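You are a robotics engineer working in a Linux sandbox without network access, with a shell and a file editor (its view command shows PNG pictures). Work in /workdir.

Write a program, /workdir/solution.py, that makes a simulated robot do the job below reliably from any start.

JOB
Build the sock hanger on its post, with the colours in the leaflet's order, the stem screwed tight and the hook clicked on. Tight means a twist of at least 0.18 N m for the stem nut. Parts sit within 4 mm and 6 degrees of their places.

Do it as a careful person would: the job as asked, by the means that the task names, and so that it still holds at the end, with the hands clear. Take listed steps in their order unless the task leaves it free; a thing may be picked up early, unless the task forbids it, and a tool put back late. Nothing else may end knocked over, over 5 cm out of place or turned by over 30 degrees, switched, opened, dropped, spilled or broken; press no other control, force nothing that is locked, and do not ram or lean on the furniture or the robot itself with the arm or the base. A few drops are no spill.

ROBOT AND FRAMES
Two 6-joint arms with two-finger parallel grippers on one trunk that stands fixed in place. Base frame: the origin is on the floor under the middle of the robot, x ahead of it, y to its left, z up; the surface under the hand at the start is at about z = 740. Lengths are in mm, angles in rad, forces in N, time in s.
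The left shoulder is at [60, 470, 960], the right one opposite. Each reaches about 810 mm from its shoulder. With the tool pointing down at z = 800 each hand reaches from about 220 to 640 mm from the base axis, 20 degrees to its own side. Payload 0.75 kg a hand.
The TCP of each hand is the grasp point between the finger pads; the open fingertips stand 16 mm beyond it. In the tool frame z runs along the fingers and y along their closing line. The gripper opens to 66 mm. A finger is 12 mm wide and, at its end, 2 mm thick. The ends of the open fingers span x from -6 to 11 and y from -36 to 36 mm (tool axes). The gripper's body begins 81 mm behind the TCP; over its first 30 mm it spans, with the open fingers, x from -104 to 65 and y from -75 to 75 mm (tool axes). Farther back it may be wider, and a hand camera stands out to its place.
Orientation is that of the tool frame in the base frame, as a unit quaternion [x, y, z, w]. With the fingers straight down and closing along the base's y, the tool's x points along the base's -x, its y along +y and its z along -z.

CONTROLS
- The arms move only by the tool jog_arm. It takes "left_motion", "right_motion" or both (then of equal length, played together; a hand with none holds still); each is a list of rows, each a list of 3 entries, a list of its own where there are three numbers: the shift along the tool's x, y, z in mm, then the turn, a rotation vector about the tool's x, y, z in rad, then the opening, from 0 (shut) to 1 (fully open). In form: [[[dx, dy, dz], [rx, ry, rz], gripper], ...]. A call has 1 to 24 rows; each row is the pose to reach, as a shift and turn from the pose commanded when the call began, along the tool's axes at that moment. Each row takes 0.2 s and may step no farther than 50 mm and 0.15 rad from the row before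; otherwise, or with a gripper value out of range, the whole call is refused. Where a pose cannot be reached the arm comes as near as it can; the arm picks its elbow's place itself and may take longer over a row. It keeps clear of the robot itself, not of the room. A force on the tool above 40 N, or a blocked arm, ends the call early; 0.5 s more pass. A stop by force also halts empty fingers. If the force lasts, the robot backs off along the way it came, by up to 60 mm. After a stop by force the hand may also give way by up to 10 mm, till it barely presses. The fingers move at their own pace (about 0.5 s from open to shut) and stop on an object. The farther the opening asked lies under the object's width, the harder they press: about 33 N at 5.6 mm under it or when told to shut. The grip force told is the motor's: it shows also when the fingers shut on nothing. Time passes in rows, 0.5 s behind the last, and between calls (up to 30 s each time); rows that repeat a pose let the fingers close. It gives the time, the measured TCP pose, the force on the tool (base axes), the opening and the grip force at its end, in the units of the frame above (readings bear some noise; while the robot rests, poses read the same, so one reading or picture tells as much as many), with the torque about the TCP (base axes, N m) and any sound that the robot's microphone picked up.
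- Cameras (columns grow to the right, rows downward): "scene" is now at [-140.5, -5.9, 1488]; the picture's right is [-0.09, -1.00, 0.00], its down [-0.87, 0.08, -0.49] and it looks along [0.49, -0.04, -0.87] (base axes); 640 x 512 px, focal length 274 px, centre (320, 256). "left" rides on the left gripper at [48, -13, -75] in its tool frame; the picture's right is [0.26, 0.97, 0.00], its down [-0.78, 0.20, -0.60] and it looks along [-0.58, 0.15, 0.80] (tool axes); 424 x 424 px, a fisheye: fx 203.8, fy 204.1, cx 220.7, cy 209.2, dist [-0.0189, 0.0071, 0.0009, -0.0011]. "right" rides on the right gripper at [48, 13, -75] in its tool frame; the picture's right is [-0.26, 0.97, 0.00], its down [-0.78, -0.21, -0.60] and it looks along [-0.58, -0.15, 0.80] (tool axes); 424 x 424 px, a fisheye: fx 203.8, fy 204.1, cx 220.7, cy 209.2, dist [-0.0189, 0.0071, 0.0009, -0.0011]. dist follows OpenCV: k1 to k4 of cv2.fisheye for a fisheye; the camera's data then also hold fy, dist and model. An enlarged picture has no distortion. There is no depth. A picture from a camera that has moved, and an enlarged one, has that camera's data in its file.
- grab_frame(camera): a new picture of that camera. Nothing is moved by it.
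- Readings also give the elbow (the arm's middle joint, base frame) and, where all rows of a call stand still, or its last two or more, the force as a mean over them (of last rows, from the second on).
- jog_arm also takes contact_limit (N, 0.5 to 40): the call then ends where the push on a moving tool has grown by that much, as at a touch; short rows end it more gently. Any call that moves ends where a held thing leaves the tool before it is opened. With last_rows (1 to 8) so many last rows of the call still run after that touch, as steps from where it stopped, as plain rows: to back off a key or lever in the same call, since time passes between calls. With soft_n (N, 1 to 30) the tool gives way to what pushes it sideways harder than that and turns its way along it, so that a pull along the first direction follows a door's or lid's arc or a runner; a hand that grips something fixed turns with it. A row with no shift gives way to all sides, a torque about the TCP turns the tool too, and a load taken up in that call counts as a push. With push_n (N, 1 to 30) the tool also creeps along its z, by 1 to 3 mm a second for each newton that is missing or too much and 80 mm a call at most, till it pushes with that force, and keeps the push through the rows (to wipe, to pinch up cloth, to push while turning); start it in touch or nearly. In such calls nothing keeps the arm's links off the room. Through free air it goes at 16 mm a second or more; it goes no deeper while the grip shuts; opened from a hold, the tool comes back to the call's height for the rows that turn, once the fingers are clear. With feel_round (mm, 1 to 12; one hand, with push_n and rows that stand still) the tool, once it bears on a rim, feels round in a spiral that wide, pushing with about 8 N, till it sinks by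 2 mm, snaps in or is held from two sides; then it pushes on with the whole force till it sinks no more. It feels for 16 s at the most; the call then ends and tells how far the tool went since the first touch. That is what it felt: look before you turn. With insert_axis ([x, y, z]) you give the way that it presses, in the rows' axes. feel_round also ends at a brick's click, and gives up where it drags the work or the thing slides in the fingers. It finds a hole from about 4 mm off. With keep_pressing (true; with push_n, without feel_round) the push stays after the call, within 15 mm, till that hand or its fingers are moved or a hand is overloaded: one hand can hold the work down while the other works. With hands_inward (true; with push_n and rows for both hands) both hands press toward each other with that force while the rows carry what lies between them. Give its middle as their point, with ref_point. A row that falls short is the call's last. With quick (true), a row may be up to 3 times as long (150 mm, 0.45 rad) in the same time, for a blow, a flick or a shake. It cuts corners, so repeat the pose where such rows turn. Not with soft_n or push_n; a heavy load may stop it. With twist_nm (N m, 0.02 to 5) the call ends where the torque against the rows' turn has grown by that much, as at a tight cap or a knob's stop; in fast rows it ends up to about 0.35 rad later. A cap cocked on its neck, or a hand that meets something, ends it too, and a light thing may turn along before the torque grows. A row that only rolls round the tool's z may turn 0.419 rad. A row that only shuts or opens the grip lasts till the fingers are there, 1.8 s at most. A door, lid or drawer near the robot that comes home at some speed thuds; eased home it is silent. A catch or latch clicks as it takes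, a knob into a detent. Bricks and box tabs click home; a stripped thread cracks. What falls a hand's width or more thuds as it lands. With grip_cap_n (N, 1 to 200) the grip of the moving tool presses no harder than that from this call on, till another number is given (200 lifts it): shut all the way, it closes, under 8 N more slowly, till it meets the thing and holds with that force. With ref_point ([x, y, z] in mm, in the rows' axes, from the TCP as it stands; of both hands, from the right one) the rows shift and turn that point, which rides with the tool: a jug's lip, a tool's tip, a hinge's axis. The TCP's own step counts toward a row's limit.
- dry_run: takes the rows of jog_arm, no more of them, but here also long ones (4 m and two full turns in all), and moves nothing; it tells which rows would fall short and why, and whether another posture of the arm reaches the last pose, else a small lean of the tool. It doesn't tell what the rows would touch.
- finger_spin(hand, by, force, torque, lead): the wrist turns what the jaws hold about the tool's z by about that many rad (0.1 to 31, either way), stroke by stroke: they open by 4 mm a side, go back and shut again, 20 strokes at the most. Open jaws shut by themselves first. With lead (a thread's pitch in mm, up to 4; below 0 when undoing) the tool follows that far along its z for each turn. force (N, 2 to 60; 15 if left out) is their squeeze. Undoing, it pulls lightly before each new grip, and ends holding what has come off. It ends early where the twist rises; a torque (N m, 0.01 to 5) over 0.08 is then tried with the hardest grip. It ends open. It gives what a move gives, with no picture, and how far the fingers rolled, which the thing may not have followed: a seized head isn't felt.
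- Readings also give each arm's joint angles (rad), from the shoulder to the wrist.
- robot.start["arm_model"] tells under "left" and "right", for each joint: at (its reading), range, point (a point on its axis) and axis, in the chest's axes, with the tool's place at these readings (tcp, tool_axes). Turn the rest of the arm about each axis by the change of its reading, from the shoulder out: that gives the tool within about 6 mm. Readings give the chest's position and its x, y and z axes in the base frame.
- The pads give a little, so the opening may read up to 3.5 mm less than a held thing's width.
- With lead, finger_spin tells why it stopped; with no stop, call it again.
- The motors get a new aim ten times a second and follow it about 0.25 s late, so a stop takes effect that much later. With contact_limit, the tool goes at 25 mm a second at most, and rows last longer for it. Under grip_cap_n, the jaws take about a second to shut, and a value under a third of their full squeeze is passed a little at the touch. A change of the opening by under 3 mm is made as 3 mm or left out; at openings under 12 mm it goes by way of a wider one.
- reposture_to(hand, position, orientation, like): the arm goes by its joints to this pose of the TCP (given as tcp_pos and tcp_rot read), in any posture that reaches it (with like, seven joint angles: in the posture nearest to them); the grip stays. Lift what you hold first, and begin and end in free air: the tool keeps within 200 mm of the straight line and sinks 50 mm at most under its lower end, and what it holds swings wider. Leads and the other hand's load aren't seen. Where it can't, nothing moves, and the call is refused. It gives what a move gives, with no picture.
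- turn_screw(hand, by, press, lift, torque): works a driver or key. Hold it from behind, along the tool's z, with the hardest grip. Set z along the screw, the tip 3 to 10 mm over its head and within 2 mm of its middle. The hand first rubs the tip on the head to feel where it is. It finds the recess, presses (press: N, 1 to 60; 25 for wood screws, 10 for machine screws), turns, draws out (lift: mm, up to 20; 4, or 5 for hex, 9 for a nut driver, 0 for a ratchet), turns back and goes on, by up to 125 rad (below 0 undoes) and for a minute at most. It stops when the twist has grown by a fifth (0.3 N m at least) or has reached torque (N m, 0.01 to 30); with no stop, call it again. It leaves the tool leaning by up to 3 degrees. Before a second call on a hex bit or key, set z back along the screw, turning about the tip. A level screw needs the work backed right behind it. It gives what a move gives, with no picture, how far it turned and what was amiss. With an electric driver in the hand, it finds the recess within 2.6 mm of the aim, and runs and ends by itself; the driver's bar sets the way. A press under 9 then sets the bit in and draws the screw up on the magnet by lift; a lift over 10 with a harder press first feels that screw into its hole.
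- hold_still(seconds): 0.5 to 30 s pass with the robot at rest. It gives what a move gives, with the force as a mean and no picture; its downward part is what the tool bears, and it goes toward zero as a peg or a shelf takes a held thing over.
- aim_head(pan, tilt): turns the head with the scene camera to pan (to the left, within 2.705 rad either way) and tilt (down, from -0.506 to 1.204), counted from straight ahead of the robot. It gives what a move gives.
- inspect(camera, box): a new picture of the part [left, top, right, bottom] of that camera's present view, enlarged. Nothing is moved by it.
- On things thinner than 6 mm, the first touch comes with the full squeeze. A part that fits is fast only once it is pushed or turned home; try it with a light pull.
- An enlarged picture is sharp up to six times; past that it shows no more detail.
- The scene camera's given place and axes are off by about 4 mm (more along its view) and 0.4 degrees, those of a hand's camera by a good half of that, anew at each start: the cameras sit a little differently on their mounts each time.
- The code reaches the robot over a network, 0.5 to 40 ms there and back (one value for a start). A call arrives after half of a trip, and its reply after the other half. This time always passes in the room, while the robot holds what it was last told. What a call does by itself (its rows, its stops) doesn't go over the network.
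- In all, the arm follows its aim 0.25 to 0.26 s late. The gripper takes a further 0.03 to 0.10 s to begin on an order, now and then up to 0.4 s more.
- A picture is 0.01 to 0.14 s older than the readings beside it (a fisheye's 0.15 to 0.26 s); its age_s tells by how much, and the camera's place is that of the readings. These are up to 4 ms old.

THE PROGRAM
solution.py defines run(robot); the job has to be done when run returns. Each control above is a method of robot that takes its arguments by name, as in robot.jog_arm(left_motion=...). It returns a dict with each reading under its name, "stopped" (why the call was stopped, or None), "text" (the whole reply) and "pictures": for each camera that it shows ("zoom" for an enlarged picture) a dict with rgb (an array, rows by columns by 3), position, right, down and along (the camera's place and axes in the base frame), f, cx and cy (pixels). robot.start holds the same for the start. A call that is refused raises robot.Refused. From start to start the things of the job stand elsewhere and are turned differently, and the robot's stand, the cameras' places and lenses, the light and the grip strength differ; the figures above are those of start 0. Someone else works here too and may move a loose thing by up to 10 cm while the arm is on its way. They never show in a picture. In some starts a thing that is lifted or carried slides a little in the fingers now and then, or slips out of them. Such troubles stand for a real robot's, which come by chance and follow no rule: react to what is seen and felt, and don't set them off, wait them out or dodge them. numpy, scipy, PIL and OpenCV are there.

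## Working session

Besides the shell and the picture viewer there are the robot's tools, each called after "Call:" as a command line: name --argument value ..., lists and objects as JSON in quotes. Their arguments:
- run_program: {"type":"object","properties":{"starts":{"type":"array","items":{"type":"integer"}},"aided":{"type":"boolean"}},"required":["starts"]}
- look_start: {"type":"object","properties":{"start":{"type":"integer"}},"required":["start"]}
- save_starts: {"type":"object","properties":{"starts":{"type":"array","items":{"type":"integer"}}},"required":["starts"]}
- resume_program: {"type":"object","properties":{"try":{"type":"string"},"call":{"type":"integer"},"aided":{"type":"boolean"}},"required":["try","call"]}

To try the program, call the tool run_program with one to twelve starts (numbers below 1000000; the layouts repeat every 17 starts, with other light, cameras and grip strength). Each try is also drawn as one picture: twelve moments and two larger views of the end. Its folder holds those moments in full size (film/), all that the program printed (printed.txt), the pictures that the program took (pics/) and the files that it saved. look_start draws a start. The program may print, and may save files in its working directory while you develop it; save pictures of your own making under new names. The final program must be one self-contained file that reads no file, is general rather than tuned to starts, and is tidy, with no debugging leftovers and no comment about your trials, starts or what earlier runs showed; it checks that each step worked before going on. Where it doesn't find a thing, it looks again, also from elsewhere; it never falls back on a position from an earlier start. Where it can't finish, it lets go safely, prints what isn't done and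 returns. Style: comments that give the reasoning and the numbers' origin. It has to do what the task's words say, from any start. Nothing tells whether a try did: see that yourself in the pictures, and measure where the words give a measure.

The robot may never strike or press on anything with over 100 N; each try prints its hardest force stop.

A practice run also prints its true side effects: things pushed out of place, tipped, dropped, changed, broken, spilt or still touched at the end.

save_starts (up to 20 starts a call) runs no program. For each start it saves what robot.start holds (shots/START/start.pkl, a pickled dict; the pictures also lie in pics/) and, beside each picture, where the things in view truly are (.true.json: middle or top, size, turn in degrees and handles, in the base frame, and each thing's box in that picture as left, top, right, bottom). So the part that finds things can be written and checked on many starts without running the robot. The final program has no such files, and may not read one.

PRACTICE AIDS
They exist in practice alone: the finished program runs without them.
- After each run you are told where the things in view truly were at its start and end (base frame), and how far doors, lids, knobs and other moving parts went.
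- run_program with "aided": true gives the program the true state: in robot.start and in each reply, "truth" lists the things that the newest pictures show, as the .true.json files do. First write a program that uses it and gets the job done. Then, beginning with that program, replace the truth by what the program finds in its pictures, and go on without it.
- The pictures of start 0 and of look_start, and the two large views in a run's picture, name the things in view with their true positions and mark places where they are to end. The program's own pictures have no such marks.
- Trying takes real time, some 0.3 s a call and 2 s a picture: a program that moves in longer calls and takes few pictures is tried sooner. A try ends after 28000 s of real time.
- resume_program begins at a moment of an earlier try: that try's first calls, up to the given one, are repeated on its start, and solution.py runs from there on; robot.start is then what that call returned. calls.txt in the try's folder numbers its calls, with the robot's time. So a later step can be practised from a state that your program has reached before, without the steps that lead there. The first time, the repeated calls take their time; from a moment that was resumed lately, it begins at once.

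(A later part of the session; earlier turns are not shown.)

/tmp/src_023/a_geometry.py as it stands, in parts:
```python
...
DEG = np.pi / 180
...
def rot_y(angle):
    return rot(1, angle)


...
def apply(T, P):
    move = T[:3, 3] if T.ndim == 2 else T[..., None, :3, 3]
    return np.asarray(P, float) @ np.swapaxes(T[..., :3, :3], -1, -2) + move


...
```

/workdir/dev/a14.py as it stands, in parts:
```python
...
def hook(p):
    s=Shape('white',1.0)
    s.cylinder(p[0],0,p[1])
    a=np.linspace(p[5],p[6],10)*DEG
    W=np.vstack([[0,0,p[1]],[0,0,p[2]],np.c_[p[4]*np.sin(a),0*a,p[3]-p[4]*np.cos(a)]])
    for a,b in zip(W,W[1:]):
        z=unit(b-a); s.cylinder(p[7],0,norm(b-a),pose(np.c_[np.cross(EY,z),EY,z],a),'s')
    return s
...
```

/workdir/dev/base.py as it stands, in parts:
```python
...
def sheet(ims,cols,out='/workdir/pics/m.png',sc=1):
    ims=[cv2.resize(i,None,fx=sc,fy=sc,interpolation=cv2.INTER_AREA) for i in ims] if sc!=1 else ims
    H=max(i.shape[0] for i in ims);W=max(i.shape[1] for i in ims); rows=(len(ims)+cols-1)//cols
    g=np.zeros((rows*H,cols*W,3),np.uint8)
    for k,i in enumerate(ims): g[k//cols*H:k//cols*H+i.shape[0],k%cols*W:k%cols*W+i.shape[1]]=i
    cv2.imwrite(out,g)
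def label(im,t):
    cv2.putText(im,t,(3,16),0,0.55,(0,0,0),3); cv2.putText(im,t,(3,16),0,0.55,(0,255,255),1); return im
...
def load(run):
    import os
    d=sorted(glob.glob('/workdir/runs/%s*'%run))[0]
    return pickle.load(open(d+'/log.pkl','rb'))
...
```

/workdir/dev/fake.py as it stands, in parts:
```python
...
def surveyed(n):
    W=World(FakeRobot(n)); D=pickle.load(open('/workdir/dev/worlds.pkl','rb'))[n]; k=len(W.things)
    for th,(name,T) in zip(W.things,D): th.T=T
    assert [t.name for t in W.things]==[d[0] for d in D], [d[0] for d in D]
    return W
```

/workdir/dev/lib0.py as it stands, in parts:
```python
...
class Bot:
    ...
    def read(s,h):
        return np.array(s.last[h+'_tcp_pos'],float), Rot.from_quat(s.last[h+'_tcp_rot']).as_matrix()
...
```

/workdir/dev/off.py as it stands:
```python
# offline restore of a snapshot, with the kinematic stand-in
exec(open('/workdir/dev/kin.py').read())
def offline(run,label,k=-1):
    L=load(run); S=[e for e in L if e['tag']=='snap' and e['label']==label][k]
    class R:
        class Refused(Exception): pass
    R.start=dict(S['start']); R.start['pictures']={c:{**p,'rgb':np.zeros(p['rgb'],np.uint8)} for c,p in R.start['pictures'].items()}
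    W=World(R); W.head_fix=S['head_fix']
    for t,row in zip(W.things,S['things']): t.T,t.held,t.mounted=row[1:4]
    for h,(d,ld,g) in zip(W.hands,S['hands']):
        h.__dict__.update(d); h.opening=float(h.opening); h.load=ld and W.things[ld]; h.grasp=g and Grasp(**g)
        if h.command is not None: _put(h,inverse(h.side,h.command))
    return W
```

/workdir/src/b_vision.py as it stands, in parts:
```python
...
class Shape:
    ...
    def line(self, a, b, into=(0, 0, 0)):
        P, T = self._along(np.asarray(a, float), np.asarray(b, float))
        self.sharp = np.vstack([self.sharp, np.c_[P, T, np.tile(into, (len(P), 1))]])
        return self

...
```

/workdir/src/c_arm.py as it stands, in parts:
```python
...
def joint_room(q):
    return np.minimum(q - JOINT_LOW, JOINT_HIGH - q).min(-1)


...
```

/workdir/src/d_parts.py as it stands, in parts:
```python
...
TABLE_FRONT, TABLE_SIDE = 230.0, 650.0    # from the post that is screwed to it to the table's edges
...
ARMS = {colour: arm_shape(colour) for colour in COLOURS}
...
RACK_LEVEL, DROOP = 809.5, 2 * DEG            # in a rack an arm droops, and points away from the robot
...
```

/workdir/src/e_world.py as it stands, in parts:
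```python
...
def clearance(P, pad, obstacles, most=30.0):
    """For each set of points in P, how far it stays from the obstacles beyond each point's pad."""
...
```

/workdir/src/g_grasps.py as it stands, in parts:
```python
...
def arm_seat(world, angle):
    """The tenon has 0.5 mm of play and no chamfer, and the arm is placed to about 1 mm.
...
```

View /workdir/pics/m1.png

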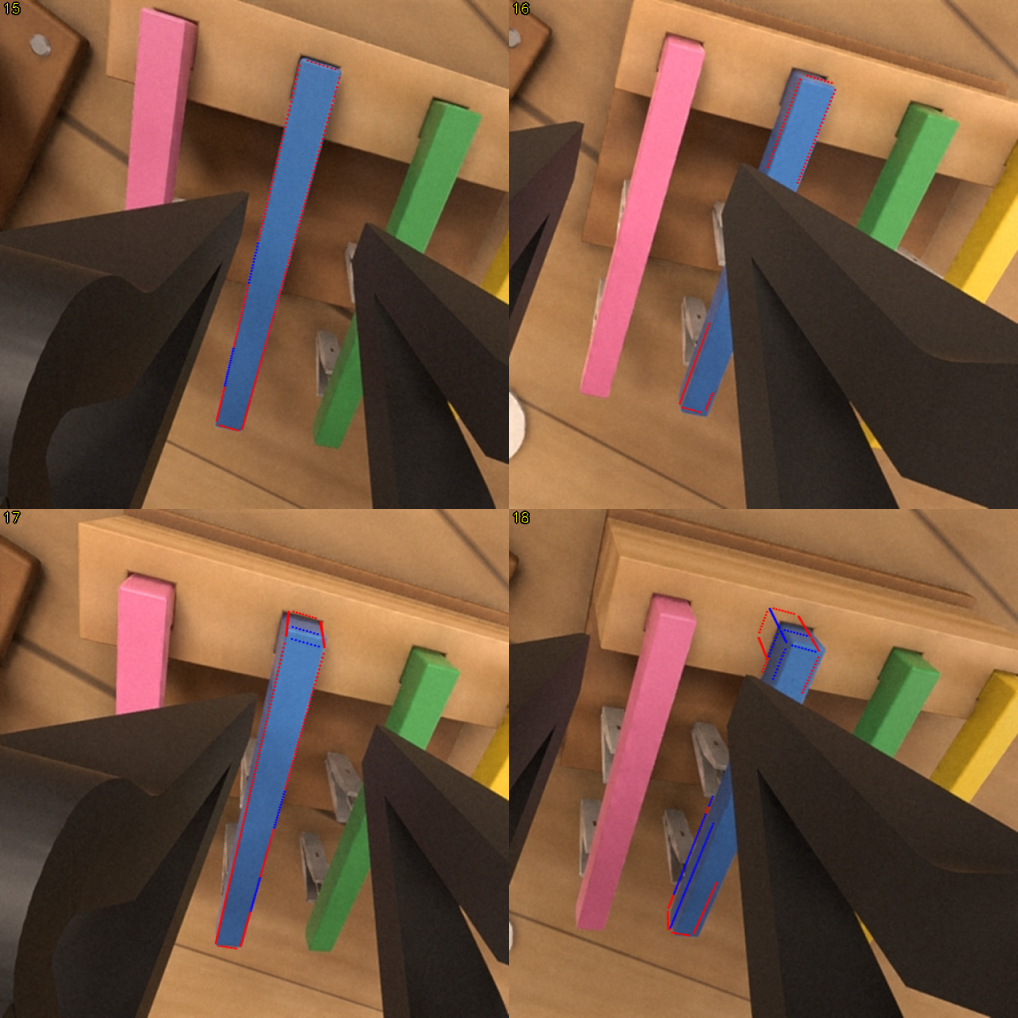

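```bash
cd /workdir; cat runs/024_start208/printed.txt; grep -n "plan\|sight\|TROUBLE\|seated\|HEARD\|pass\|deep" runs/024_start208/say.txt | cut -c1-200 | tail -48; ls runs/024_start208/film
```

```text
Trying again, since the pink peg arm is not all the way down.
Trying again, since the pink peg arm is not all the way down.
Trying again, since the pink peg arm is not all the way down.
Trying again, since the pink peg arm is not all the way down.
Trying again, since the pink peg arm is not all the way down.
Giving up, since the right hand is hemmed in.
Not done: pink peg arm, disc, stem nut, hook
67: 366 plan yellow peg arm right [3,9/-40t] 2.4 
68: 378 sight yellow peg arm 2 0.60 [ 0.58 -0.02 -2.43] mm [ 0.03 -0.   -0.11] deg
69: 378 plan yellow peg arm right [25,9/-40t] 3.6 
70: 381 sight yellow peg arm 2 0.51 [-0.61 -0.06  0.05] mm [-0.   -0.75 -0.02] deg
78: 439   deep [ 1.25 -0.99  8.83] mm [-0.1  -0.21  0.47] deg
81: 448   seated yellow peg arm True [ 0.21 -0.13  0.63] mm [0.27 1.28 0.16] deg
82: 448 plan yellow peg arm left [3,9/+15o] 2.4 
83: 461 sight yellow peg arm 2 0.77 [ 0.55  2.37 -3.86] mm [ 0.8  -1.3  -0.53] deg
84: 461 plan yellow peg arm left [25,9/+20o] 4.2 
85: 464 sight yellow peg arm 2 0.78 [-0.57  0.04  3.02] mm [-0.28  0.52  0.02] deg
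92: 511   deep [ 0.39  0.53 10.64] mm [-0.54 -0.26  0.1 ] deg
95: 520   seated yellow peg arm True [0.63 0.31 0.57] mm [ 1.3   1.29 -0.36] deg
96: 520 plan pink peg arm right [3,9/-35t] 2.5 
97: 527 sight pink peg arm 2 0.70 [-1.23  0.1  -3.19] mm [ 1.05 -0.78  0.25] deg
98: 527 plan pink peg arm right [25,9/-35t] 3.8 
99: 530 sight pink peg arm 2 0.66 [0.23 0.75 0.4 ] mm [-0.05 -0.14  0.06] deg
106: 584   deep [-1.31 -0.13  9.18] mm [-0.11  0.07 -0.09] deg
109: 593   seated pink peg arm True [0.48 0.07 0.75] mm [0.12 0.81 0.23] deg
110: 593 plan pink peg arm left [3,9/-5t] 2.5 
111: 603 sight pink peg arm 2 0.77 [ 0.28 -1.93  2.07] mm [-0.63 -0.8   0.46] deg
117: 644   deep [0.02 0.22 9.49] mm [-0.29 -0.08  0.16] deg
120: 651   seated pink peg arm True [0.54 1.47 2.61] mm [-2.84  1.83 -0.03] deg
124: 680   seated pink peg arm True [-8.66  4.03 39.65] mm [-1.01 -5.58  3.73] deg
136: 747   seated pink peg arm False [-8.66  4.03 39.65] mm [-1.01 -5.58  3.73] deg
144: 807   seated pink peg arm False [-6.3   4.93 53.78] mm [-2.2  -6.49 -1.02] deg
145: 807 TROUBLE the pink peg arm is not all the way down 
147: 828   seated pink peg arm False [-6.3   4.93 53.78] mm [-2.2  -6.49 -1.02] deg
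159: 915   seated pink peg arm False [-6.3   4.93 53.78] mm [-2.2  -6.49 -1.02] deg
171: 996   seated pink peg arm False [-6.3   4.93 53.78] mm [-2.2  -6.49 -1.02] deg
183:1075   seated pink peg arm False [-6.3   4.93 53.78] mm [-2.2  -6.49 -1.02] deg
184:1075 TROUBLE the pink peg arm is not all the way down 
186:1096   seated pink peg arm False [-6.3   4.93 53.78] mm [-2.2  -6.49 -1.02] deg
198:1171   seated pink peg arm False [-6.3   4.93 53.78] mm [-2.2  -6.49 -1.02] deg
210:1261   seated pink peg arm False [-6.3   4.93 53.78] mm [-2.2  -6.49 -1.02] deg
222:1340   seated pink peg arm False [-6.3   4.93 53.78] mm [-2.2  -6.49 -1.02] deg
223:1340 TROUBLE the pink peg arm is not all the way down 
225:1362   seated pink peg arm False [-6.3   4.93 53.78] mm [-2.2  -6.49 -1.02] deg
237:1425   seated pink peg arm False [-6.3   4.93 53.78] mm [-2.2  -6.49 -1.02] deg
249:1495   seated pink peg arm False [-6.3   4.93 53.78] mm [-2.2  -6.49 -1.02] deg
261:1566   seated pink peg arm False [-6.3   4.93 53.78] mm [-2.2  -6.49 -1.02] deg
262:1566 TROUBLE the pink peg arm is not all the way down 
264:1588   seated pink peg arm False [-6.3   4.93 53.78] mm [-2.2  -6.49 -1.02] deg
276:1651   seated pink peg arm False [-6.3   4.93 53.78] mm [-2.2  -6.49 -1.02] deg
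288:1719   seated pink peg arm False [-6.3   4.93 53.78] mm [-2.2  -6.49 -1.02] deg
300:1789   seated pink peg arm False [-6.3   4.93 53.78] mm [-2.2  -6.49 -1.02] deg
301:1789 TROUBLE the pink peg arm is not all the way down 
303:1810   seated pink peg arm False [-6.3   4.93 53.78] mm [-2.2  -6.49 -1.02] deg
313:1869 TROUBLE the right hand is hemmed in 
00_0s.png
01_50s.png
02_107s.png
03_157s.png
04_263s.png
05_421s.png
06_648s.png
07_849s.png
08_1048s.png
09_1237s.png
10_1529s.png
11_1882s.png
```

View /workdir/runs/024_start208/film.png

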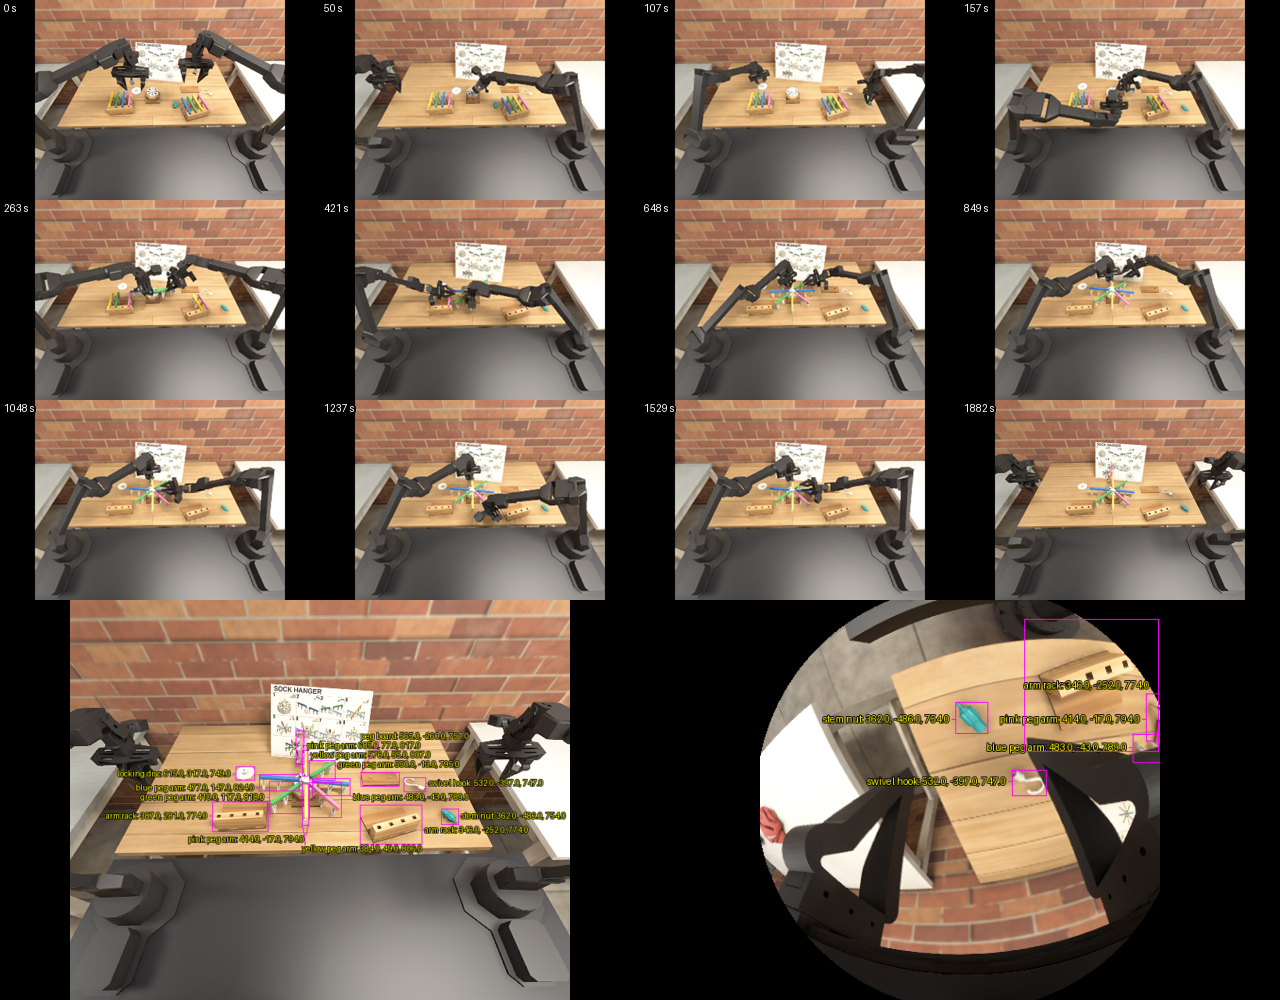

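```bash
cd /workdir; sed -n 110,126p runs/024_start208/say.txt | cut -c1-220; python3 - <<'E'
exec(open('/workdir/dev/base.py').read())
L=load('024_start208'); E=[(i,e) for i,e in enumerate(L) if e['tag']=='measure']
print(len(E)); print([(k,e['name'][:2],int(e['held'])) for k,(i,e) in enumerate(E)][::2][25:50])
E
awk '$0 ~ /./' runs/024_start208/calls.txt | sed -n 1,3p | cut -c1-200; grep -n " 6[4-8][0-9]\.[0-9]* s\|time 6[4-8]" runs/024_start208/calls.txt | cut -c1-160 | head -60
```

```text
 593 plan pink peg arm left [3,9/-5t] 2.5 
 603 sight pink peg arm 2 0.77 [ 0.28 -1.93  2.07] mm [-0.63 -0.8   0.46] deg
 608 close left width 10.8 [ 0.43 -0.25 -0.84] mm [ 0.04  0.07 -0.2 ] deg
 610 way 4 [1.79 1.99 2.59]
 620 watch 105 15
 628 measure [0.75 0.72 0.71 0.65] [161 150 115  96] tool [ 0.24  1.67 -0.47] mm [ 0.29 -0.04 -0.33] deg part [ 2.04  0.75 -1.92] mm [-0.42 -0.54  0.19] deg
 632 measure [0.75 0.68 0.71 0.65] [131 132  88  90] tool [ 0.05 -0.1  -0.85] mm [-0.58  0.58 -0.15] deg part [-1.39 -0.26  0.04] mm [-0.77  1.05 -0.94] deg
 644   deep [0.02 0.22 9.49] mm [-0.29 -0.08  0.16] deg
 645 measure [0.78 0.73 0.66 0.64] [133  94  64  81] tool [-0.29 -0.45  0.7 ] mm [ 0.31 -0.83 -0.35] deg part [ 0.36 -0.32 -1.44] mm [-2.13  0.07  0.49] deg
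 651 measure [0.73 0.56 0.59 0.65] [171  71  63  92] tool [ 1.28 -1.81 -2.45] mm [ 3.66  0.2  -0.78] deg part [-0.66  1.42  2.61] mm [-3.3  -0.72 -0.04] deg
 651   seated pink peg arm True [0.54 1.47 2.61] mm [-2.84  1.83 -0.03] deg
 662 watch 90 25
 668 measure [0.68 0.74 0.69 0.55] [54 56 83 75] tool [ -1.48  -3.69 -11.34] mm [-4.63 -0.24  2.44] deg part [ 1.39 -2.48 18.53] mm [ 0.04 -2.93  4.08] deg
 680 measure [0.12 0.5  0.68 0.5 ] [103 121  94  95] tool [ 0.3  -1.38  0.38] mm [ 1.79 -0.3  -0.06] deg part [-9.31  0.16 18.78] mm [ 6.49 -0.69  0.01] deg
 680   seated pink peg arm True [-8.66  4.03 39.65] mm [-1.01 -5.58  3.73] deg
 690 watch 105 15
 698 measure [0.29 0.47 0.4  0.62] [ 44  97 120  86] tool [  0.43  -3.13 -10.09] mm [-2.38  0.2   0.31] deg part [ 4.21 -2.91 16.17] mm [-4.56  0.2   1.76] deg
262
[(50, 'ye', 1), (52, 'ye', 1), (54, 'ye', 0), (56, 'pi', 1), (58, 'pi', 1), (60, 'pi', 1), (62, 'pi', 1), (64, 'pi', 0), (66, 'pi', 1), (68, 'pi', 1), (70, 'pi', 1), (72, 'pi', 0), (74, 'pi', 0), (76, 'pi', 0), (78, 'pi', 0), (80, 'pi', 0), (82, 'pi', 0), (84, 'pi', 0), (86, 'pi', 0), (88, 'pi', 0), (90, 'pi', 0), (92, 'pi', 0), (94, 'pi', 0), (96, 'pi', 0), (98, 'pi', 0)]
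1 0.8 s reposture_to
2 4.3 s jog_arm
3 5.1 s reposture_to
424:424 641.6 s jog_arm
425:425 643.7 s jog_arm
426:426 644.7 s hold_still
427:427 644.7 s inspect
428:428 644.7 s inspect
429:429 647.7 s jog_arm
430:430 649.1 s jog_arm
431:431 650.4 s jog_arm
432:432 651.4 s hold_still
433:433 651.4 s inspect
434:434 651.5 s inspect
435:435 657.7 s jog_arm
436:436 659.1 s jog_arm
437:437 660.4 s jog_arm
438:438 662.2 s jog_arm
439:439 667.3 s jog_arm
440:440 668.3 s hold_still
441:441 668.4 s inspect
442:442 668.4 s inspect
443:443 670.2 s reposture_to
444:444 670.9 s reposture_to
445:445 671.7 s reposture_to
446:446 672.4 s reposture_to
447:447 677.2 s jog_arm
448:448 679.3 s jog_arm
449:449 680.3 s hold_still
450:450 680.3 s inspect
451:451 680.4 s inspect
452:452 686.0 s jog_arm
453:453 688.8 s jog_arm
```

```bash
cd /workdir; python3 dev/showm.py 024_start208 68:78 0.5 4
```

```text
262
```

View /workdir/pics/m.png

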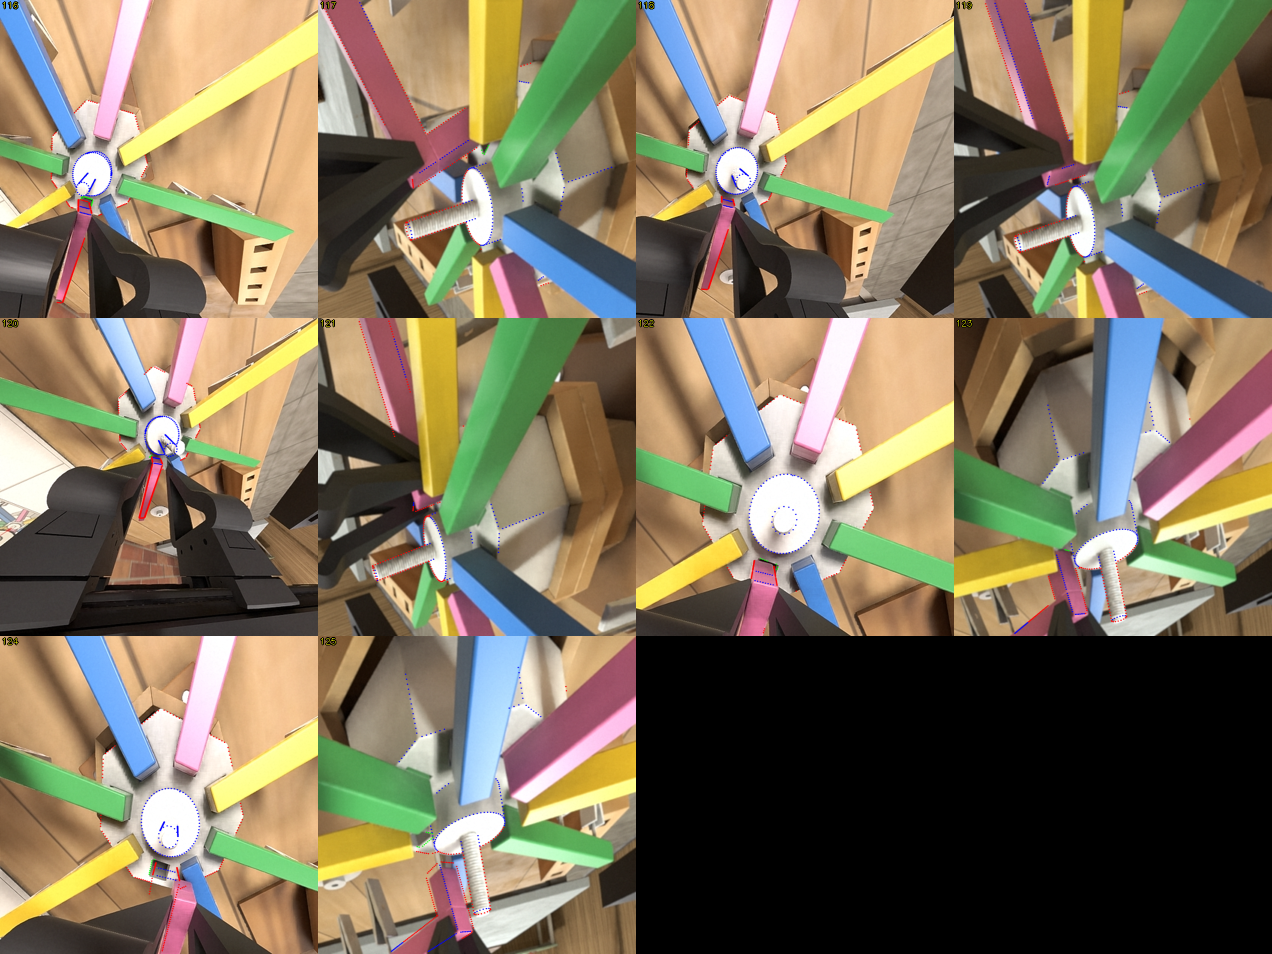

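```bash
cd /workdir; python3 - <<'E'
exec(open('/workdir/dev/base.py').read())
L=load('024_start208'); E=[(i,e) for i,e in enumerate(L) if e['tag']=='measure']
for i,e in E[68:78:2]:
    v=e['view']; print(i,e['own'][:3,3],e['own'][:3,2],e['widths'],'q',v['joints'],'room',joint_room(v['joints']), e['centre'])
E
sed -n 429,439p runs/024_start208/calls.txt
```

```text
116 [496.37  78.35 869.43] [ 0.22 -0.06 -0.97] (10.8, 20.9) q [ 0.77  0.79  1.   -0.11  1.15  1.6 ] room 0.36155765258045713 [499.55  74.74 822.8 ]
118 [504.14  78.28 852.24] [-0.05 -0.04 -1.  ] (10.8, 20.9) q [0.71 1.1  0.44 0.06 1.6  1.55] room 0.05104004710595156 [499.55  74.74 822.8 ]
120 [499.7   84.66 844.57] [-0.07  0.02 -1.  ] (22.1, 20.9) q [0.71 1.18 0.31 0.04 1.71 1.56] room -0.026653085199455973 [499.55  74.74 822.8 ]
122 [505.35  82.07 873.78] [ 0.03 -0.07 -1.  ] (10.8, 20.9) q [0.7  0.95 0.66 0.04 1.46 1.53] room 0.19756719140504309 [499.55  74.74 822.8 ]
124 [492.24  91.98 876.51] [-0.01  0.01 -1.  ] (10.8, 20.9) q [ 0.74  1.09  0.35 -0.06  1.77  1.58] room 0.008949625846169929 [499.55  74.74 822.8 ]
429 647.7 s jog_arm
430 649.1 s jog_arm
431 650.4 s jog_arm
432 651.4 s hold_still
433 651.4 s inspect
434 651.5 s inspect
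435 657.7 s jog_arm
436 659.1 s jog_arm
437 660.4 s jog_arm
438 662.2 s jog_arm
439 667.3 s jog_arm
```

```bash
cd /workdir; cat runs/024_start204/printed.txt; grep -n "" runs/024_start204/say.txt | cut -c1-220 | tail -32; grep -n "hook" runs/024_start204/say.txt | cut -c1-200 | head
```

```text
The stem nut is down, and tightened with 0.31 N m.
Trying again, since the hook has slid in the fingers.
Trying again, since there is no place to set the hook down.
Trying again, since there is no place to set the hook down.
Trying again, since there is no place to set the hook down.
Trying again, since there is no place to set the hook down.
Giving up, since there is no place to set the hook down.
Trying again, since there is no place to set the hook down.
Trying again, since there is no place to set the hook down.
Trying again, since there is no place to set the hook down.
Trying again, since there is no place to set the hook down.
Trying again, since there is no place to set the hook down.
Giving up, since there is no place to set the hook down.
Not done: hook
180:1081   twists 1.5 [0.07] 26.1 [-0.6   0.18 -1.47]
181:1104   twists 1.0 [ 0.08  0.05  0.04  0.05  0.04  0.07 -0.03  0.04  0.03  0.03  0.09  0.06 -0.02  0.03  0.03  0.01  0.01  0.04  0.1 ] 26.4 [-0.72 -0.01 -2.38]
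182:1117   twists 0.4 [0.11 0.06 0.07 0.16 0.25 0.31] 26.1 [-2.51 -1.01 -4.93]
183:1121 watch 105 25
184:1126 measure [0.62 0.49 0.66 0.65] [105 170 164 134] tool [-0.73 -0.55 -0.41] mm [-0.24 -0.99  1.36] deg part [-0.36  0.12 -0.26] mm [-0.29  0.19  0.19] deg
185:1126 watch 75 15
186:1136 measure [0.61 0.66 0.64 0.61] [103 204 163 145] tool [-0.38 -0.31  0.3 ] mm [-0.34 -0.63  1.26] deg part [-0.38  0.26  0.48] mm [-0.43  0.28  0.23] deg
187:1136   seated stem nut True [-0.38  0.26  0.48] mm [-0.43  0.28  0.23] deg
188:1136 plan hook right [0,13/-0t] 0.5 
189:1147 sight hook 2 0.58 [ 1.51 -9.53 -1.59] mm [ 0.29 -1.14 -6.8 ] deg
190:1151 close right width 17.1 [-0.32 -0.11 -0.7 ] mm [ 0.1  -0.09  0.32] deg
191:1153 way 9 [0.22 0.22 0.22 0.22 0.22 0.22 0.23 0.23 0.23 0.23 0.32 0.44 0.82 0.89 1.07]
192:1166 watch 240 25
193:1172 measure [0.43 0.41 0.39 0.6 ] [ 82 116  38 245] tool [0.62 0.18 0.9 ] mm [-1.08  0.55 -0.46] deg part [3.32 2.91 3.43] mm [ 2.91 -4.69 -1.21] deg
194:1172 slid 0.46 126 [-0.82 -1.19 -1.71] mm [-0.26 -0.92 -0.73] deg
195:1172 measure [0.41 0.41 0.39 0.58] [ 81 128  39 246] tool [-3.08 -3.96  2.56] mm [ 4.07 -2.87  4.24] deg part [ 2.01  0.42 -4.62] mm [-0.22  0.03  1.24] deg
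196:1180 measure [0.26 0.25 0.27 0.57] [ 79 124  40 225] tool [ 0.34 -0.25  0.74] mm [ 1.07 -0.71  0.59] deg part [ 0.53 -0.06  0.53] mm [-0.17 -0.82 -0.62] deg
197:1180 slid 0.44 55 [12.31  2.69 -7.1 ] mm [-1.25 46.98 -0.35] deg
198:1180 measure [0.21 0.44 0.   0.53] [ 63  48   0 246] tool [ 0.96 -1.77 -1.02] mm [ 1.02 -0.38 -1.13] deg part [-0.25  0.25  1.66] mm [ 0.03 -0.1   0.36] deg
199:1180 TROUBLE the hook has slid in the fingers 
200:1193 TROUBLE there is no place to set the hook down 
201:1202 TROUBLE there is no place to set the hook down 
202:1211 TROUBLE there is no place to set the hook down 
203:1220 TROUBLE there is no place to set the hook down 
204:1229 TROUBLE there is no place to set the hook down 
205:1238 TROUBLE there is no place to set the hook down 
206:1256 TROUBLE there is no place to set the hook down 
207:1273 TROUBLE there is no place to set the hook down 
208:1290 TROUBLE there is no place to set the hook down 
209:1308 TROUBLE there is no place to set the hook down 
210:1325 TROUBLE there is no place to set the hook down 
211:1325 END ['hook']
19: 110 plan hook right [-17,77/-25t] 5.7 [ 510.02 -544.29]
20: 118 sight hook 2 0.76 [-1.09 -2.33  0.45] mm [-0.01 -1.63  0.25] deg
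188:1136 plan hook right [0,13/-0t] 0.5 
189:1147 sight hook 2 0.58 [ 1.51 -9.53 -1.59] mm [ 0.29 -1.14 -6.8 ] deg
199:1180 TROUBLE the hook has slid in the fingers 
200:1193 TROUBLE there is no place to set the hook down 
201:1202 TROUBLE there is no place to set the hook down 
202:1211 TROUBLE there is no place to set the hook down 
203:1220 TROUBLE there is no place to set the hook down 
204:1229 TROUBLE there is no place to set the hook down 
```

```bash
cd /workdir; cat runs/024_start220/printed.txt; grep -n "" runs/024_start220/say.txt | cut -c1-220 | sed -n 13,100p
```

```text
Trying again, since the blue peg arm has slid in the fingers.
Trying again, since the green peg arm cannot be taken so that it can be mounted.
Trying again, since the green peg arm cannot be taken so that it can be mounted.
Trying again, since the green peg arm cannot be taken so that it can be mounted.
Trying again, since the green peg arm cannot be taken so that it can be mounted.
Trying again, since the green peg arm cannot be taken so that it can be mounted.
Giving up, since the green peg arm cannot be taken so that it can be mounted.
Trying again, since there is no place to set the green peg arm down.
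Trying again, since there is no place to set the green peg arm down.
Trying again, since there is no place to set the green peg arm down.
Trying again, since there is no place to set the green peg arm down.
Trying again, since there is no place to set the green peg arm down.
Giving up, since there is no place to set the green peg arm down.
Not done: green peg arm, yellow peg arm, pink peg arm, green peg arm, yellow peg arm, pink peg arm, disc, stem nut, hook
13:  64 plan stem nut right [-1,33/+90o] 3.0 [ 605.14 -587.39]
14:  72 sight stem nut 2 0.72 [-1.26 -0.56  1.65] mm [-0.61 -0.82 -0.51] deg
15:  77 close right width 26.3 [-0.12  0.25 -0.75] mm [ 0.14  0.18 -0.28] deg
16:  88 plan hook right [-1,12/+90t] 3.8 [ 388.42 -624.5 ]
17:  96 sight hook 2 0.76 [-1.56 -0.15  3.06] mm [-0.35 -1.42 -2.11] deg
18: 102 close right width 17.0 [ 0.45  2.02 -2.26] mm [-0.25  0.31  0.38] deg
19: 118 plan blue peg arm left [3,9/-30t] 2.2 
20: 124 sight blue peg arm 2 0.79 [-2.31 -0.53  4.4 ] mm [ 1.46  0.82 -0.24] deg
21: 130 close left width 10.7 [ 0.4  -0.61 -1.29] mm [-0.08 -0.17  0.16] deg
22: 132 way 4 [1.21 1.22 1.47 1.48 1.7  1.76 2.01 2.02]
23: 137 watch 0 15
24: 146 measure [0.72 0.77 0.8  0.68] [ 33  92 372 391] tool [-0.27  1.92 -2.06] mm [ 0.31 -0.2   0.07] deg part [ 1.13  3.82 -0.86] mm [ 1.64 -1.03  0.06] deg
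25: 152 measure [0.72 0.78 0.8  0.67] [ 35  98 329 358] tool [-0.09  0.37 -0.04] mm [0.18 0.06 0.02] deg part [ 0.27 -0.28  0.07] mm [-0.23 -0.59 -0.28] deg
26: 163   deep [-0.21  0.05 10.5 ] mm [-0.23 -0.14 -0.15] deg
27: 164 measure [0.72 0.77 0.8  0.66] [ 35  76 327 327] tool [ 0.74 -0.17 -1.36] mm [-0.32  0.35 -1.54] deg part [-1.    0.4   0.47] mm [0.61 1.89 0.34] deg
28: 172 measure [0.76 0.77 0.8  0.66] [ 96 107 382 314] tool [0.07 0.23 0.14] mm [ 0.16 -0.29  0.75] deg part [0.16 0.35 0.53] mm [-1.52 -2.54 -0.28] deg
29: 172   seated blue peg arm True [ 0.35 -0.17  0.53] mm [-2.53  1.53 -0.26] deg
30: 172 plan blue peg arm right [3,9/-5t] 1.5 
31: 184 sight blue peg arm 2 0.78 [-3.1   0.85 -0.74] mm [-0.09 -1.53 -0.42] deg
32: 190 close right width 10.7 [ 0.12  0.04 -0.48] mm [-0.19 -0.    0.11] deg
33: 192 way 0 [0.81 1.01 1.08 1.24 1.28 1.51 1.61]
34: 199 watch 0 15
35: 209 measure [0.78 0.76 0.8  0.69] [139 110 369 333] tool [-0.28  0.13 -0.33] mm [ 0.84  0.67 -0.68] deg part [-0.82 -1.98  2.4 ] mm [ 0.06 -0.87 -0.35] deg
36: 215 measure [0.73 0.78 0.8  0.67] [141 108 348 304] tool [-0.27 -0.1  -0.08] mm [ 0.25 -0.14 -0.08] deg part [0.07 0.21 0.56] mm [-0.31 -0.49 -0.27] deg
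37: 226   deep [-0.87  2.8  23.02] mm [ 1.05  0.69 -0.4 ] deg
38: 227 measure [0.66 0.79 0.8  0.67] [ 78 109 322 286] tool [-0.25  0.36 -0.04] mm [-0.62 -0.24  0.03] deg part [ 0.27  1.7  -0.35] mm [ 3.12 -0.3   0.08] deg
39: 231 way 8 [0.81 1.01 1.08 1.28 1.28 1.54 1.61]
40: 242 watch 0 15
41: 249 measure [0.73 0.8  0.8  0.66] [ 84 161 327 336] tool [-0.44 -0.02 -0.79] mm [ 0.41  1.02 -0.52] deg part [-0.03  0.49 -0.01] mm [ 0.26 -0.09  0.28] deg
42: 256 measure [0.74 0.78 0.8  0.65] [ 82 152 322 293] tool [-0.11  0.25  0.42] mm [-0.39 -0.32 -0.09] deg part [0.09 2.45 0.04] mm [5.04 0.19 0.89] deg
43: 256 TROUBLE the blue peg arm has slid in the fingers 
44: 270 way 1 [1.79 1.99 2.59]
45: 272 watch 0 15
46: 282 measure [0.77 0.77 0.8  0.68] [163 119 365 334] tool [-2.36 -1.04 -0.39] mm [-0.17  0.63 -1.06] deg part [-0.04 -0.9  -0.16] mm [ 0.27 -0.52  0.38] deg
47: 289 measure [0.77 0.78 0.8  0.65] [114 117 358 279] tool [-0.11  0.16  0.13] mm [ 0.13  0.15 -0.32] deg part [0.24 0.22 0.1 ] mm [ 0.09 -0.11  0.02] deg
48: 300   deep [-0.5   2.33 22.45] mm [1.03 0.44 0.04] deg
49: 301 measure [0.74 0.79 0.79 0.67] [151 112 327 288] tool [ 0.48  0.52 -0.1 ] mm [0.31 0.01 0.49] deg part [-0.33  0.4   0.14] mm [-0.58  0.44  0.24] deg
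50: 304 way 9 [1.79 1.99 2.59]
51: 315 watch 345 15
52: 324 measure [0.69 0.76 0.77 0.65] [ 76 190 332 319] tool [-0.67  0.27 -0.42] mm [ 0.27  0.78 -0.58] deg part [-0.62 -0.28  0.11] mm [-0.04  1.12  0.18] deg
53: 330 measure [0.75 0.71 0.78 0.66] [ 80 113 329 283] tool [ 0.35 -0.17  0.03] mm [-0.   -0.13 -0.04] deg part [-0.15  0.49  0.05] mm [ 0.26  0.02 -0.05] deg
54: 340   deep [ 0.45 -0.31 11.88] mm [ 0.58  0.45 -0.  ] deg
55: 341 measure [0.79 0.69 0.8  0.65] [127  78 323 263] tool [ 0.09  0.6  -0.09] mm [ 0.17 -0.39  0.74] deg part [ 0.14 -0.68  0.06] mm [-0.11 -0.44 -0.12] deg
56: 348 measure [0.8  0.72 0.79 0.66] [116  95 346 266] tool [-2.07 -1.24 -0.28] mm [ 0.14  0.08 -0.54] deg part [ 0.39 -0.52 -5.48] mm [ 1.43 -1.09  0.03] deg
57: 348   seated blue peg arm True [0.71 0.23 0.75] mm [1.1  1.42 0.03] deg
58: 348 plan green peg arm left [96,7/+0t] 20.2 
59: 359 sight green peg arm 2 0.79 [-0.44  0.93  2.29] mm [0.33 0.48 0.18] deg
60: 365 close left width 10.7 [ 0.01 -0.13 -0.2 ] mm [-0.02 -0.12 -0.02] deg
61: 366 pass right [38,7/+90t] 1.0
62: 382 sight green peg arm 2 0.78 [ 1.7   6.26 -5.17] mm [ 3.57 -1.87 -0.75] deg
63: 387 close right width 13.3 [-0.13 -0.55 -0.57] mm [ 0.26  0.04 -0.  ] deg
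64: 391 pass left [96,7/-30o] 0.0
65: 408 sight green peg arm 2 0.74 [-1.04  0.85 -2.53] mm [1.83 1.88 1.08] deg
66: 415 close left width 10.7 [-1.77  0.14 -1.99] mm [ 0.19 -0.24 -0.27] deg
67: 418 pass right [38,7/+90t] 1.0
68: 434 sight green peg arm 2 0.76 [1.4  2.54 0.89] mm [-2.2   0.36 -1.28] deg
69: 439 close right width 12.9 [0.32 0.01 0.65] mm [0.1  0.06 0.07] deg
70: 442 pass left [96,7/-30o] 0.0
71: 460 sight green peg arm 2 0.75 [-0.62  0.24 -1.98] mm [1.47 1.36 1.52] deg
72: 466 close left width 10.7 [-1.16  0.88 -0.73] mm [-0.11 -0.14  0.02] deg
73: 469 pass right [38,7/+90t] 1.0
74: 485 sight green peg arm 2 0.76 [0.84 3.46 0.16] mm [-1.92  0.6  -0.9 ] deg
75: 491 close right width 13.3 [-0.39 -2.57 -0.2 ] mm [ 0.33 -0.16  0.02] deg
76: 495 pass left [96,7/-30o] 0.0
77: 512 sight green peg arm 2 0.75 [-0.64  0.21 -2.22] mm [1.85 2.03 1.35] deg
78: 518 close left width 10.7 [-2.21  0.47 -2.35] mm [ 0.1  -0.32 -0.17] deg
79: 522 pass right [38,7/+90t] 1.0
80: 538 sight green peg arm 2 0.79 [ 2.07  3.35 -7.53] mm [ 2.31  0.04 -0.3 ] deg
81: 544 close right width 12.9 [-2.1   0.89 -0.99] mm [-0.17 -0.38  0.01] deg
82: 548 TROUBLE the green peg arm cannot be taken so that it can be mounted 
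83: 558 pass left [96,7/-30o] 0.0
84: 577 sight green peg arm 2 0.75 [-0.96 -0.14 -1.94] mm [0.83 1.48 1.19] deg
85: 582 close left width 10.7 [0.33 0.36 0.5 ] mm [-0.04 -0.07  0.21] deg
86: 586 pass right [38,7/+90t] 1.0
87: 602 sight green peg arm 2 0.75 [0.47 3.1  0.73] mm [-1.65  0.41 -1.21] deg
88: 608 close right width 13.3 [-0.37 -1.41  0.25] mm [ 0.07 -0.03  0.18] deg
89: 612 pass left [96,7/-30o] 0.0
90: 629 sight green peg arm 2 0.75 [-0.33  0.27 -3.18] mm [1.64 1.88 1.41] deg
91: 636 close left width 10.7 [-0.84  1.33 -1.02] mm [-0.06 -0.22  0.11] deg
92: 639 pass right [38,7/+90t] 1.0
93: 654 sight green peg arm 2 0.76 [ 1.75  3.73 -0.3 ] mm [-1.93  0.04 -0.78] deg
94: 661 close right width 12.9 [-0.53 -0.02 -0.32] mm [ 0.22  0.07 -0.04] deg
95: 664 pass left [96,7/-30o] 0.0
96: 682 sight green peg arm 2 0.76 [-1.01 -0.88 -1.48] mm [1.62 1.73 1.21] deg
97: 688 close left width 10.7 [-1.55 -0.3  -2.9 ] mm [ 0.35 -0.14 -0.12] deg
98: 691 pass right [38,7/+90t] 1.0
99: 706 sight green peg arm 2 0.76 [1.57 1.93 1.94] mm [-2.38  0.64 -1.13] deg
100: 712 close right width 12.9 [ 0.03 -0.22 -0.32] mm [ 0.13 -0.09  0.02] deg
```

```bash
cd /workdir; cat > /tmp/top.py <<'E'
exec(open('/workdir/dev/off.py').read())
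COL={'blue':(220,120,40),'green':(60,170,60),'yellow':(0,200,230),'pink':(180,110,250),'white':(150,150,150),'teal':(160,160,0),'wood':(90,140,190),'red wood':(60,90,160)}
def top(W,extra=(),sc=0.8,title=''):
    H,Wd=int(720*sc),int(1320*sc); im=np.full((H,Wd,3),255,np.uint8)
    P=lambda p:np.c_[(660-p[:,1])*sc,(880-p[:,0])*sc].round().astype(np.int32)
    items=[(t.shape,t.T) for t in W.things[1:] if t.T is not None]
    items.sort(key=lambda it:it[0].colour not in('wood','red wood'))
    for k,(S,T) in enumerate(items+list(extra)):
        for h in S.hulls:
            c=cv2.convexHull(P(apply(T,h.points)))
            if k<len(items): cv2.fillConvexPoly(im,c,COL[S.colour])
            cv2.polylines(im,[c],True,(0,0,0) if k<len(items) else (0,0,255),1)
    e=W.hub.T[0,3]-TABLE_FRONT; cv2.line(im,*map(tuple,P(np.array([[e,650],[e,-650.]])).tolist()),(0,0,0))
    return label(im,title)
E
cat > /tmp/t.py <<'E'
exec(open('/tmp/top.py').read())
ims=[]
for run in ('024_start220','024_start217','024_start218','024_start208'):
    W=offline(run,'surveyed'); ims.append(top(W,[(ARMS['blue'],arm_seat(W,k*45*DEG).T) for k in range(8)],0.6,run))
sheet(ims,2)
E
python3 /tmp/t.py; cat dev/fake.py
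```

```text
exec(open('/workdir/dev/base.py').read())
class FakeRobot:
    class Refused(Exception): pass
    def __init__(s,n): s.start=pickle.load(open('/workdir/shots/%d/start.pkl'%n,'rb'))
def layout(n):
    W=World(FakeRobot(n)); W.things=W.things[:1]; things=[]
    for f in glob.glob('/workdir/shots/%d/pics/*.true.json'%n):
        for t in json.load(open(f))['things']:
            if not any(t['name']==u['name'] and t['centre']==u['centre'] for u in things): things.append(t)
    W.arms=[]
    for t in things:
        x,y,z=t['centre']; a=t['yaw']*DEG; n_=t['name']
        if 'peg arm' in n_:
            c=n_.split()[0]; T=shift(x,y,0)@rot_z(a)@shift(-66)@RACK_RESTS[0][0]
            W.arms.append(W.add(c,ARMS[c],T,grasps=ARM_GRASPS)); W.add('rack',RACK,T@rot_y(-2*DEG))
        elif 'hub' in n_: W.hub=W.add('hub',HUB,shift(x,y,823)); W.add('post',POST,W.hub.T); W.add('leaflet',LEAFLET,shift(x+215,y,740)@LEAFLET_LEAN)
        elif 'disc' in n_: W.disc=W.add('disc',DISC,shift(x,y,740),DISC_RESTS,DISC_GRASPS)
        elif 'nut' in n_: W.nut=W.add('nut',NUT,shift(x,y)@rot_z(a+np.pi)@shift(-33)@NUT_RESTS[0][0],NUT_RESTS,NUT_GRASPS)
        elif 'hook' in n_: W.hook=W.add('hook',HOOK,shift(x,y,z-747)@rot_z(a-np.pi/2)@shift(-45)@HOOK_RESTS[0][0],HOOK_RESTS,HOOK_GRASPS)
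        elif 'board' in n_: W.add('board',BOARD,shift(x,y,740)@rot_z(a+np.pi/2))
    return W
def gname(g): 
    z=g.T[:3,2]; p=apply(g.T,[3,0,10]); return 'x%.0f/%+.0f%s'%(p[0],np.arctan2(z[0],-z[2])/DEG,'t' if g.T[0,0]<0 else 'o')

def surveyed(n):
    W=World(FakeRobot(n)); D=pickle.load(open('/workdir/dev/worlds.pkl','rb'))[n]; k=len(W.things)
    for th,(name,T) in zip(W.things,D): th.T=T
    assert [t.name for t in W.things]==[d[0] for d in D], [d[0] for d in D]
    return W
```

View /workdir/pics/m.png

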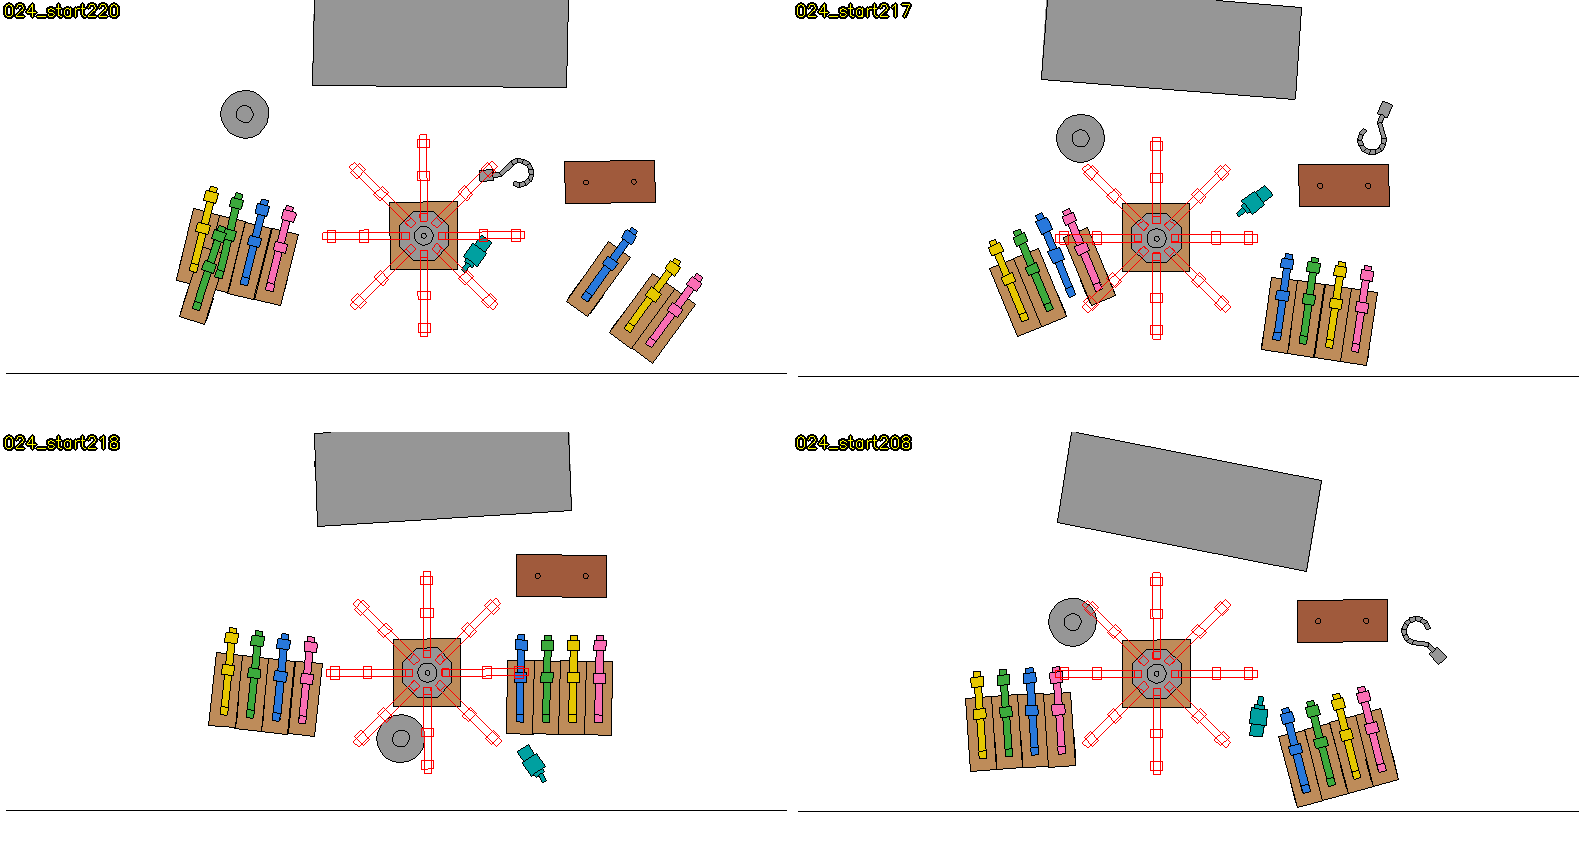

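```bash
cd /workdir; cat > /tmp/t.py <<'E'
exec(open('/tmp/top.py').read())
ims=[]
for n in range(17):
    W=surveyed(n); ims.append(top(W,[(ARMS['blue'],arm_seat(W,k*45*DEG).T) for k in range(8)],0.36,str(n)))
    out=[]; gone=[]
    for c,a in [('blue', 90*DEG), ('green', 135*DEG), ('yellow', 0.0), ('pink', 45*DEG)]:
        gone+=[t for t in W.arms if t.shape is ARMS[c]]
        obs=[(t.shape,t.T) for t in W.things if t.T is not None and (t in W.racks or t is W.board or t in W.arms and t not in gone)]
        for turn in (0,np.pi):
            s=arm_seat(W,a+turn); P=apply(s.T@rot_y(DROOP),ARMS[c].skin)
            out.append(clearance(P[None],0,obs)[0])
    print(n,np.array(out).round(0))
sheet(ims,4)
W=offline('024_start218','surveyed'); print(W.hook.T)
E
python3 /tmp/t.py; cat runs/024_start218/printed.txt; grep -n "hook" runs/024_start218/say.txt | head -20
```

```text
0 [10. 30. 30. 30. 30. 30. 30. 30.]
1 [30. 30. 30. 30. 30. 30. 30. 30.]
2 [19. 30. 30. 30. 30. 30. 30. 30.]
3 [30. 21. 30. 30. 30. 30. 30. 30.]
4 [-1. 30. 18. 30. 30. 30. 30. 30.]
5 [30. 30. 30. 30. 30. 30. 30. 30.]
6 [-5. 30. 30. 30. 30. 30. 30. 30.]
7 [30. 30. 30. 30. 30. 30. 30. 30.]
8 [21. 30. 30. 30. 30. 30. 30. 30.]
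9 [30. 28. 28. 30. 30. 30. 30. 30.]
10 [30. 30. 30. 30. 30. 30. 30. 30.]
11 [30. 30. 30. 30. 30. 30. 30. 30.]
12 [30. 30. 30. 30. 30. 30. 30. 30.]
13 [ 1. 30. -7. 30. 30. 30. 30. 30.]
14 [25. 12. 30. 30. 30. 30. 30. 20.]
15 [30. 30. 30. 30. 30. 30. 30. 30.]
16 [30. 30. 30. 30. 30. 30. 30. 30.]
[[  0.11   0.06   0.99 761.41]
 [  0.99  -0.01  -0.11 119.9 ]
 [  0.01   1.    -0.06 749.46]
 [  0.     0.     0.     1.  ]]
The stem nut is down, and tightened with 0.52 N m.
Trying again, since no hand can get at the hook.
Trying again, since no hand can get at the hook.
Trying again, since no hand can get at the hook.
Trying again, since no hand can get at the hook.
Trying again, since no hand can get at the hook.
Giving up, since no hand can get at the hook.
Not done: hook
157: 967 TROUBLE no hand can get at the hook 
158: 984 TROUBLE no hand can get at the hook 
159: 995 TROUBLE no hand can get at the hook 
160:1007 TROUBLE no hand can get at the hook 
161:1018 TROUBLE no hand can get at the hook 
162:1029 TROUBLE no hand can get at the hook 
163:1029 END ['hook']
```

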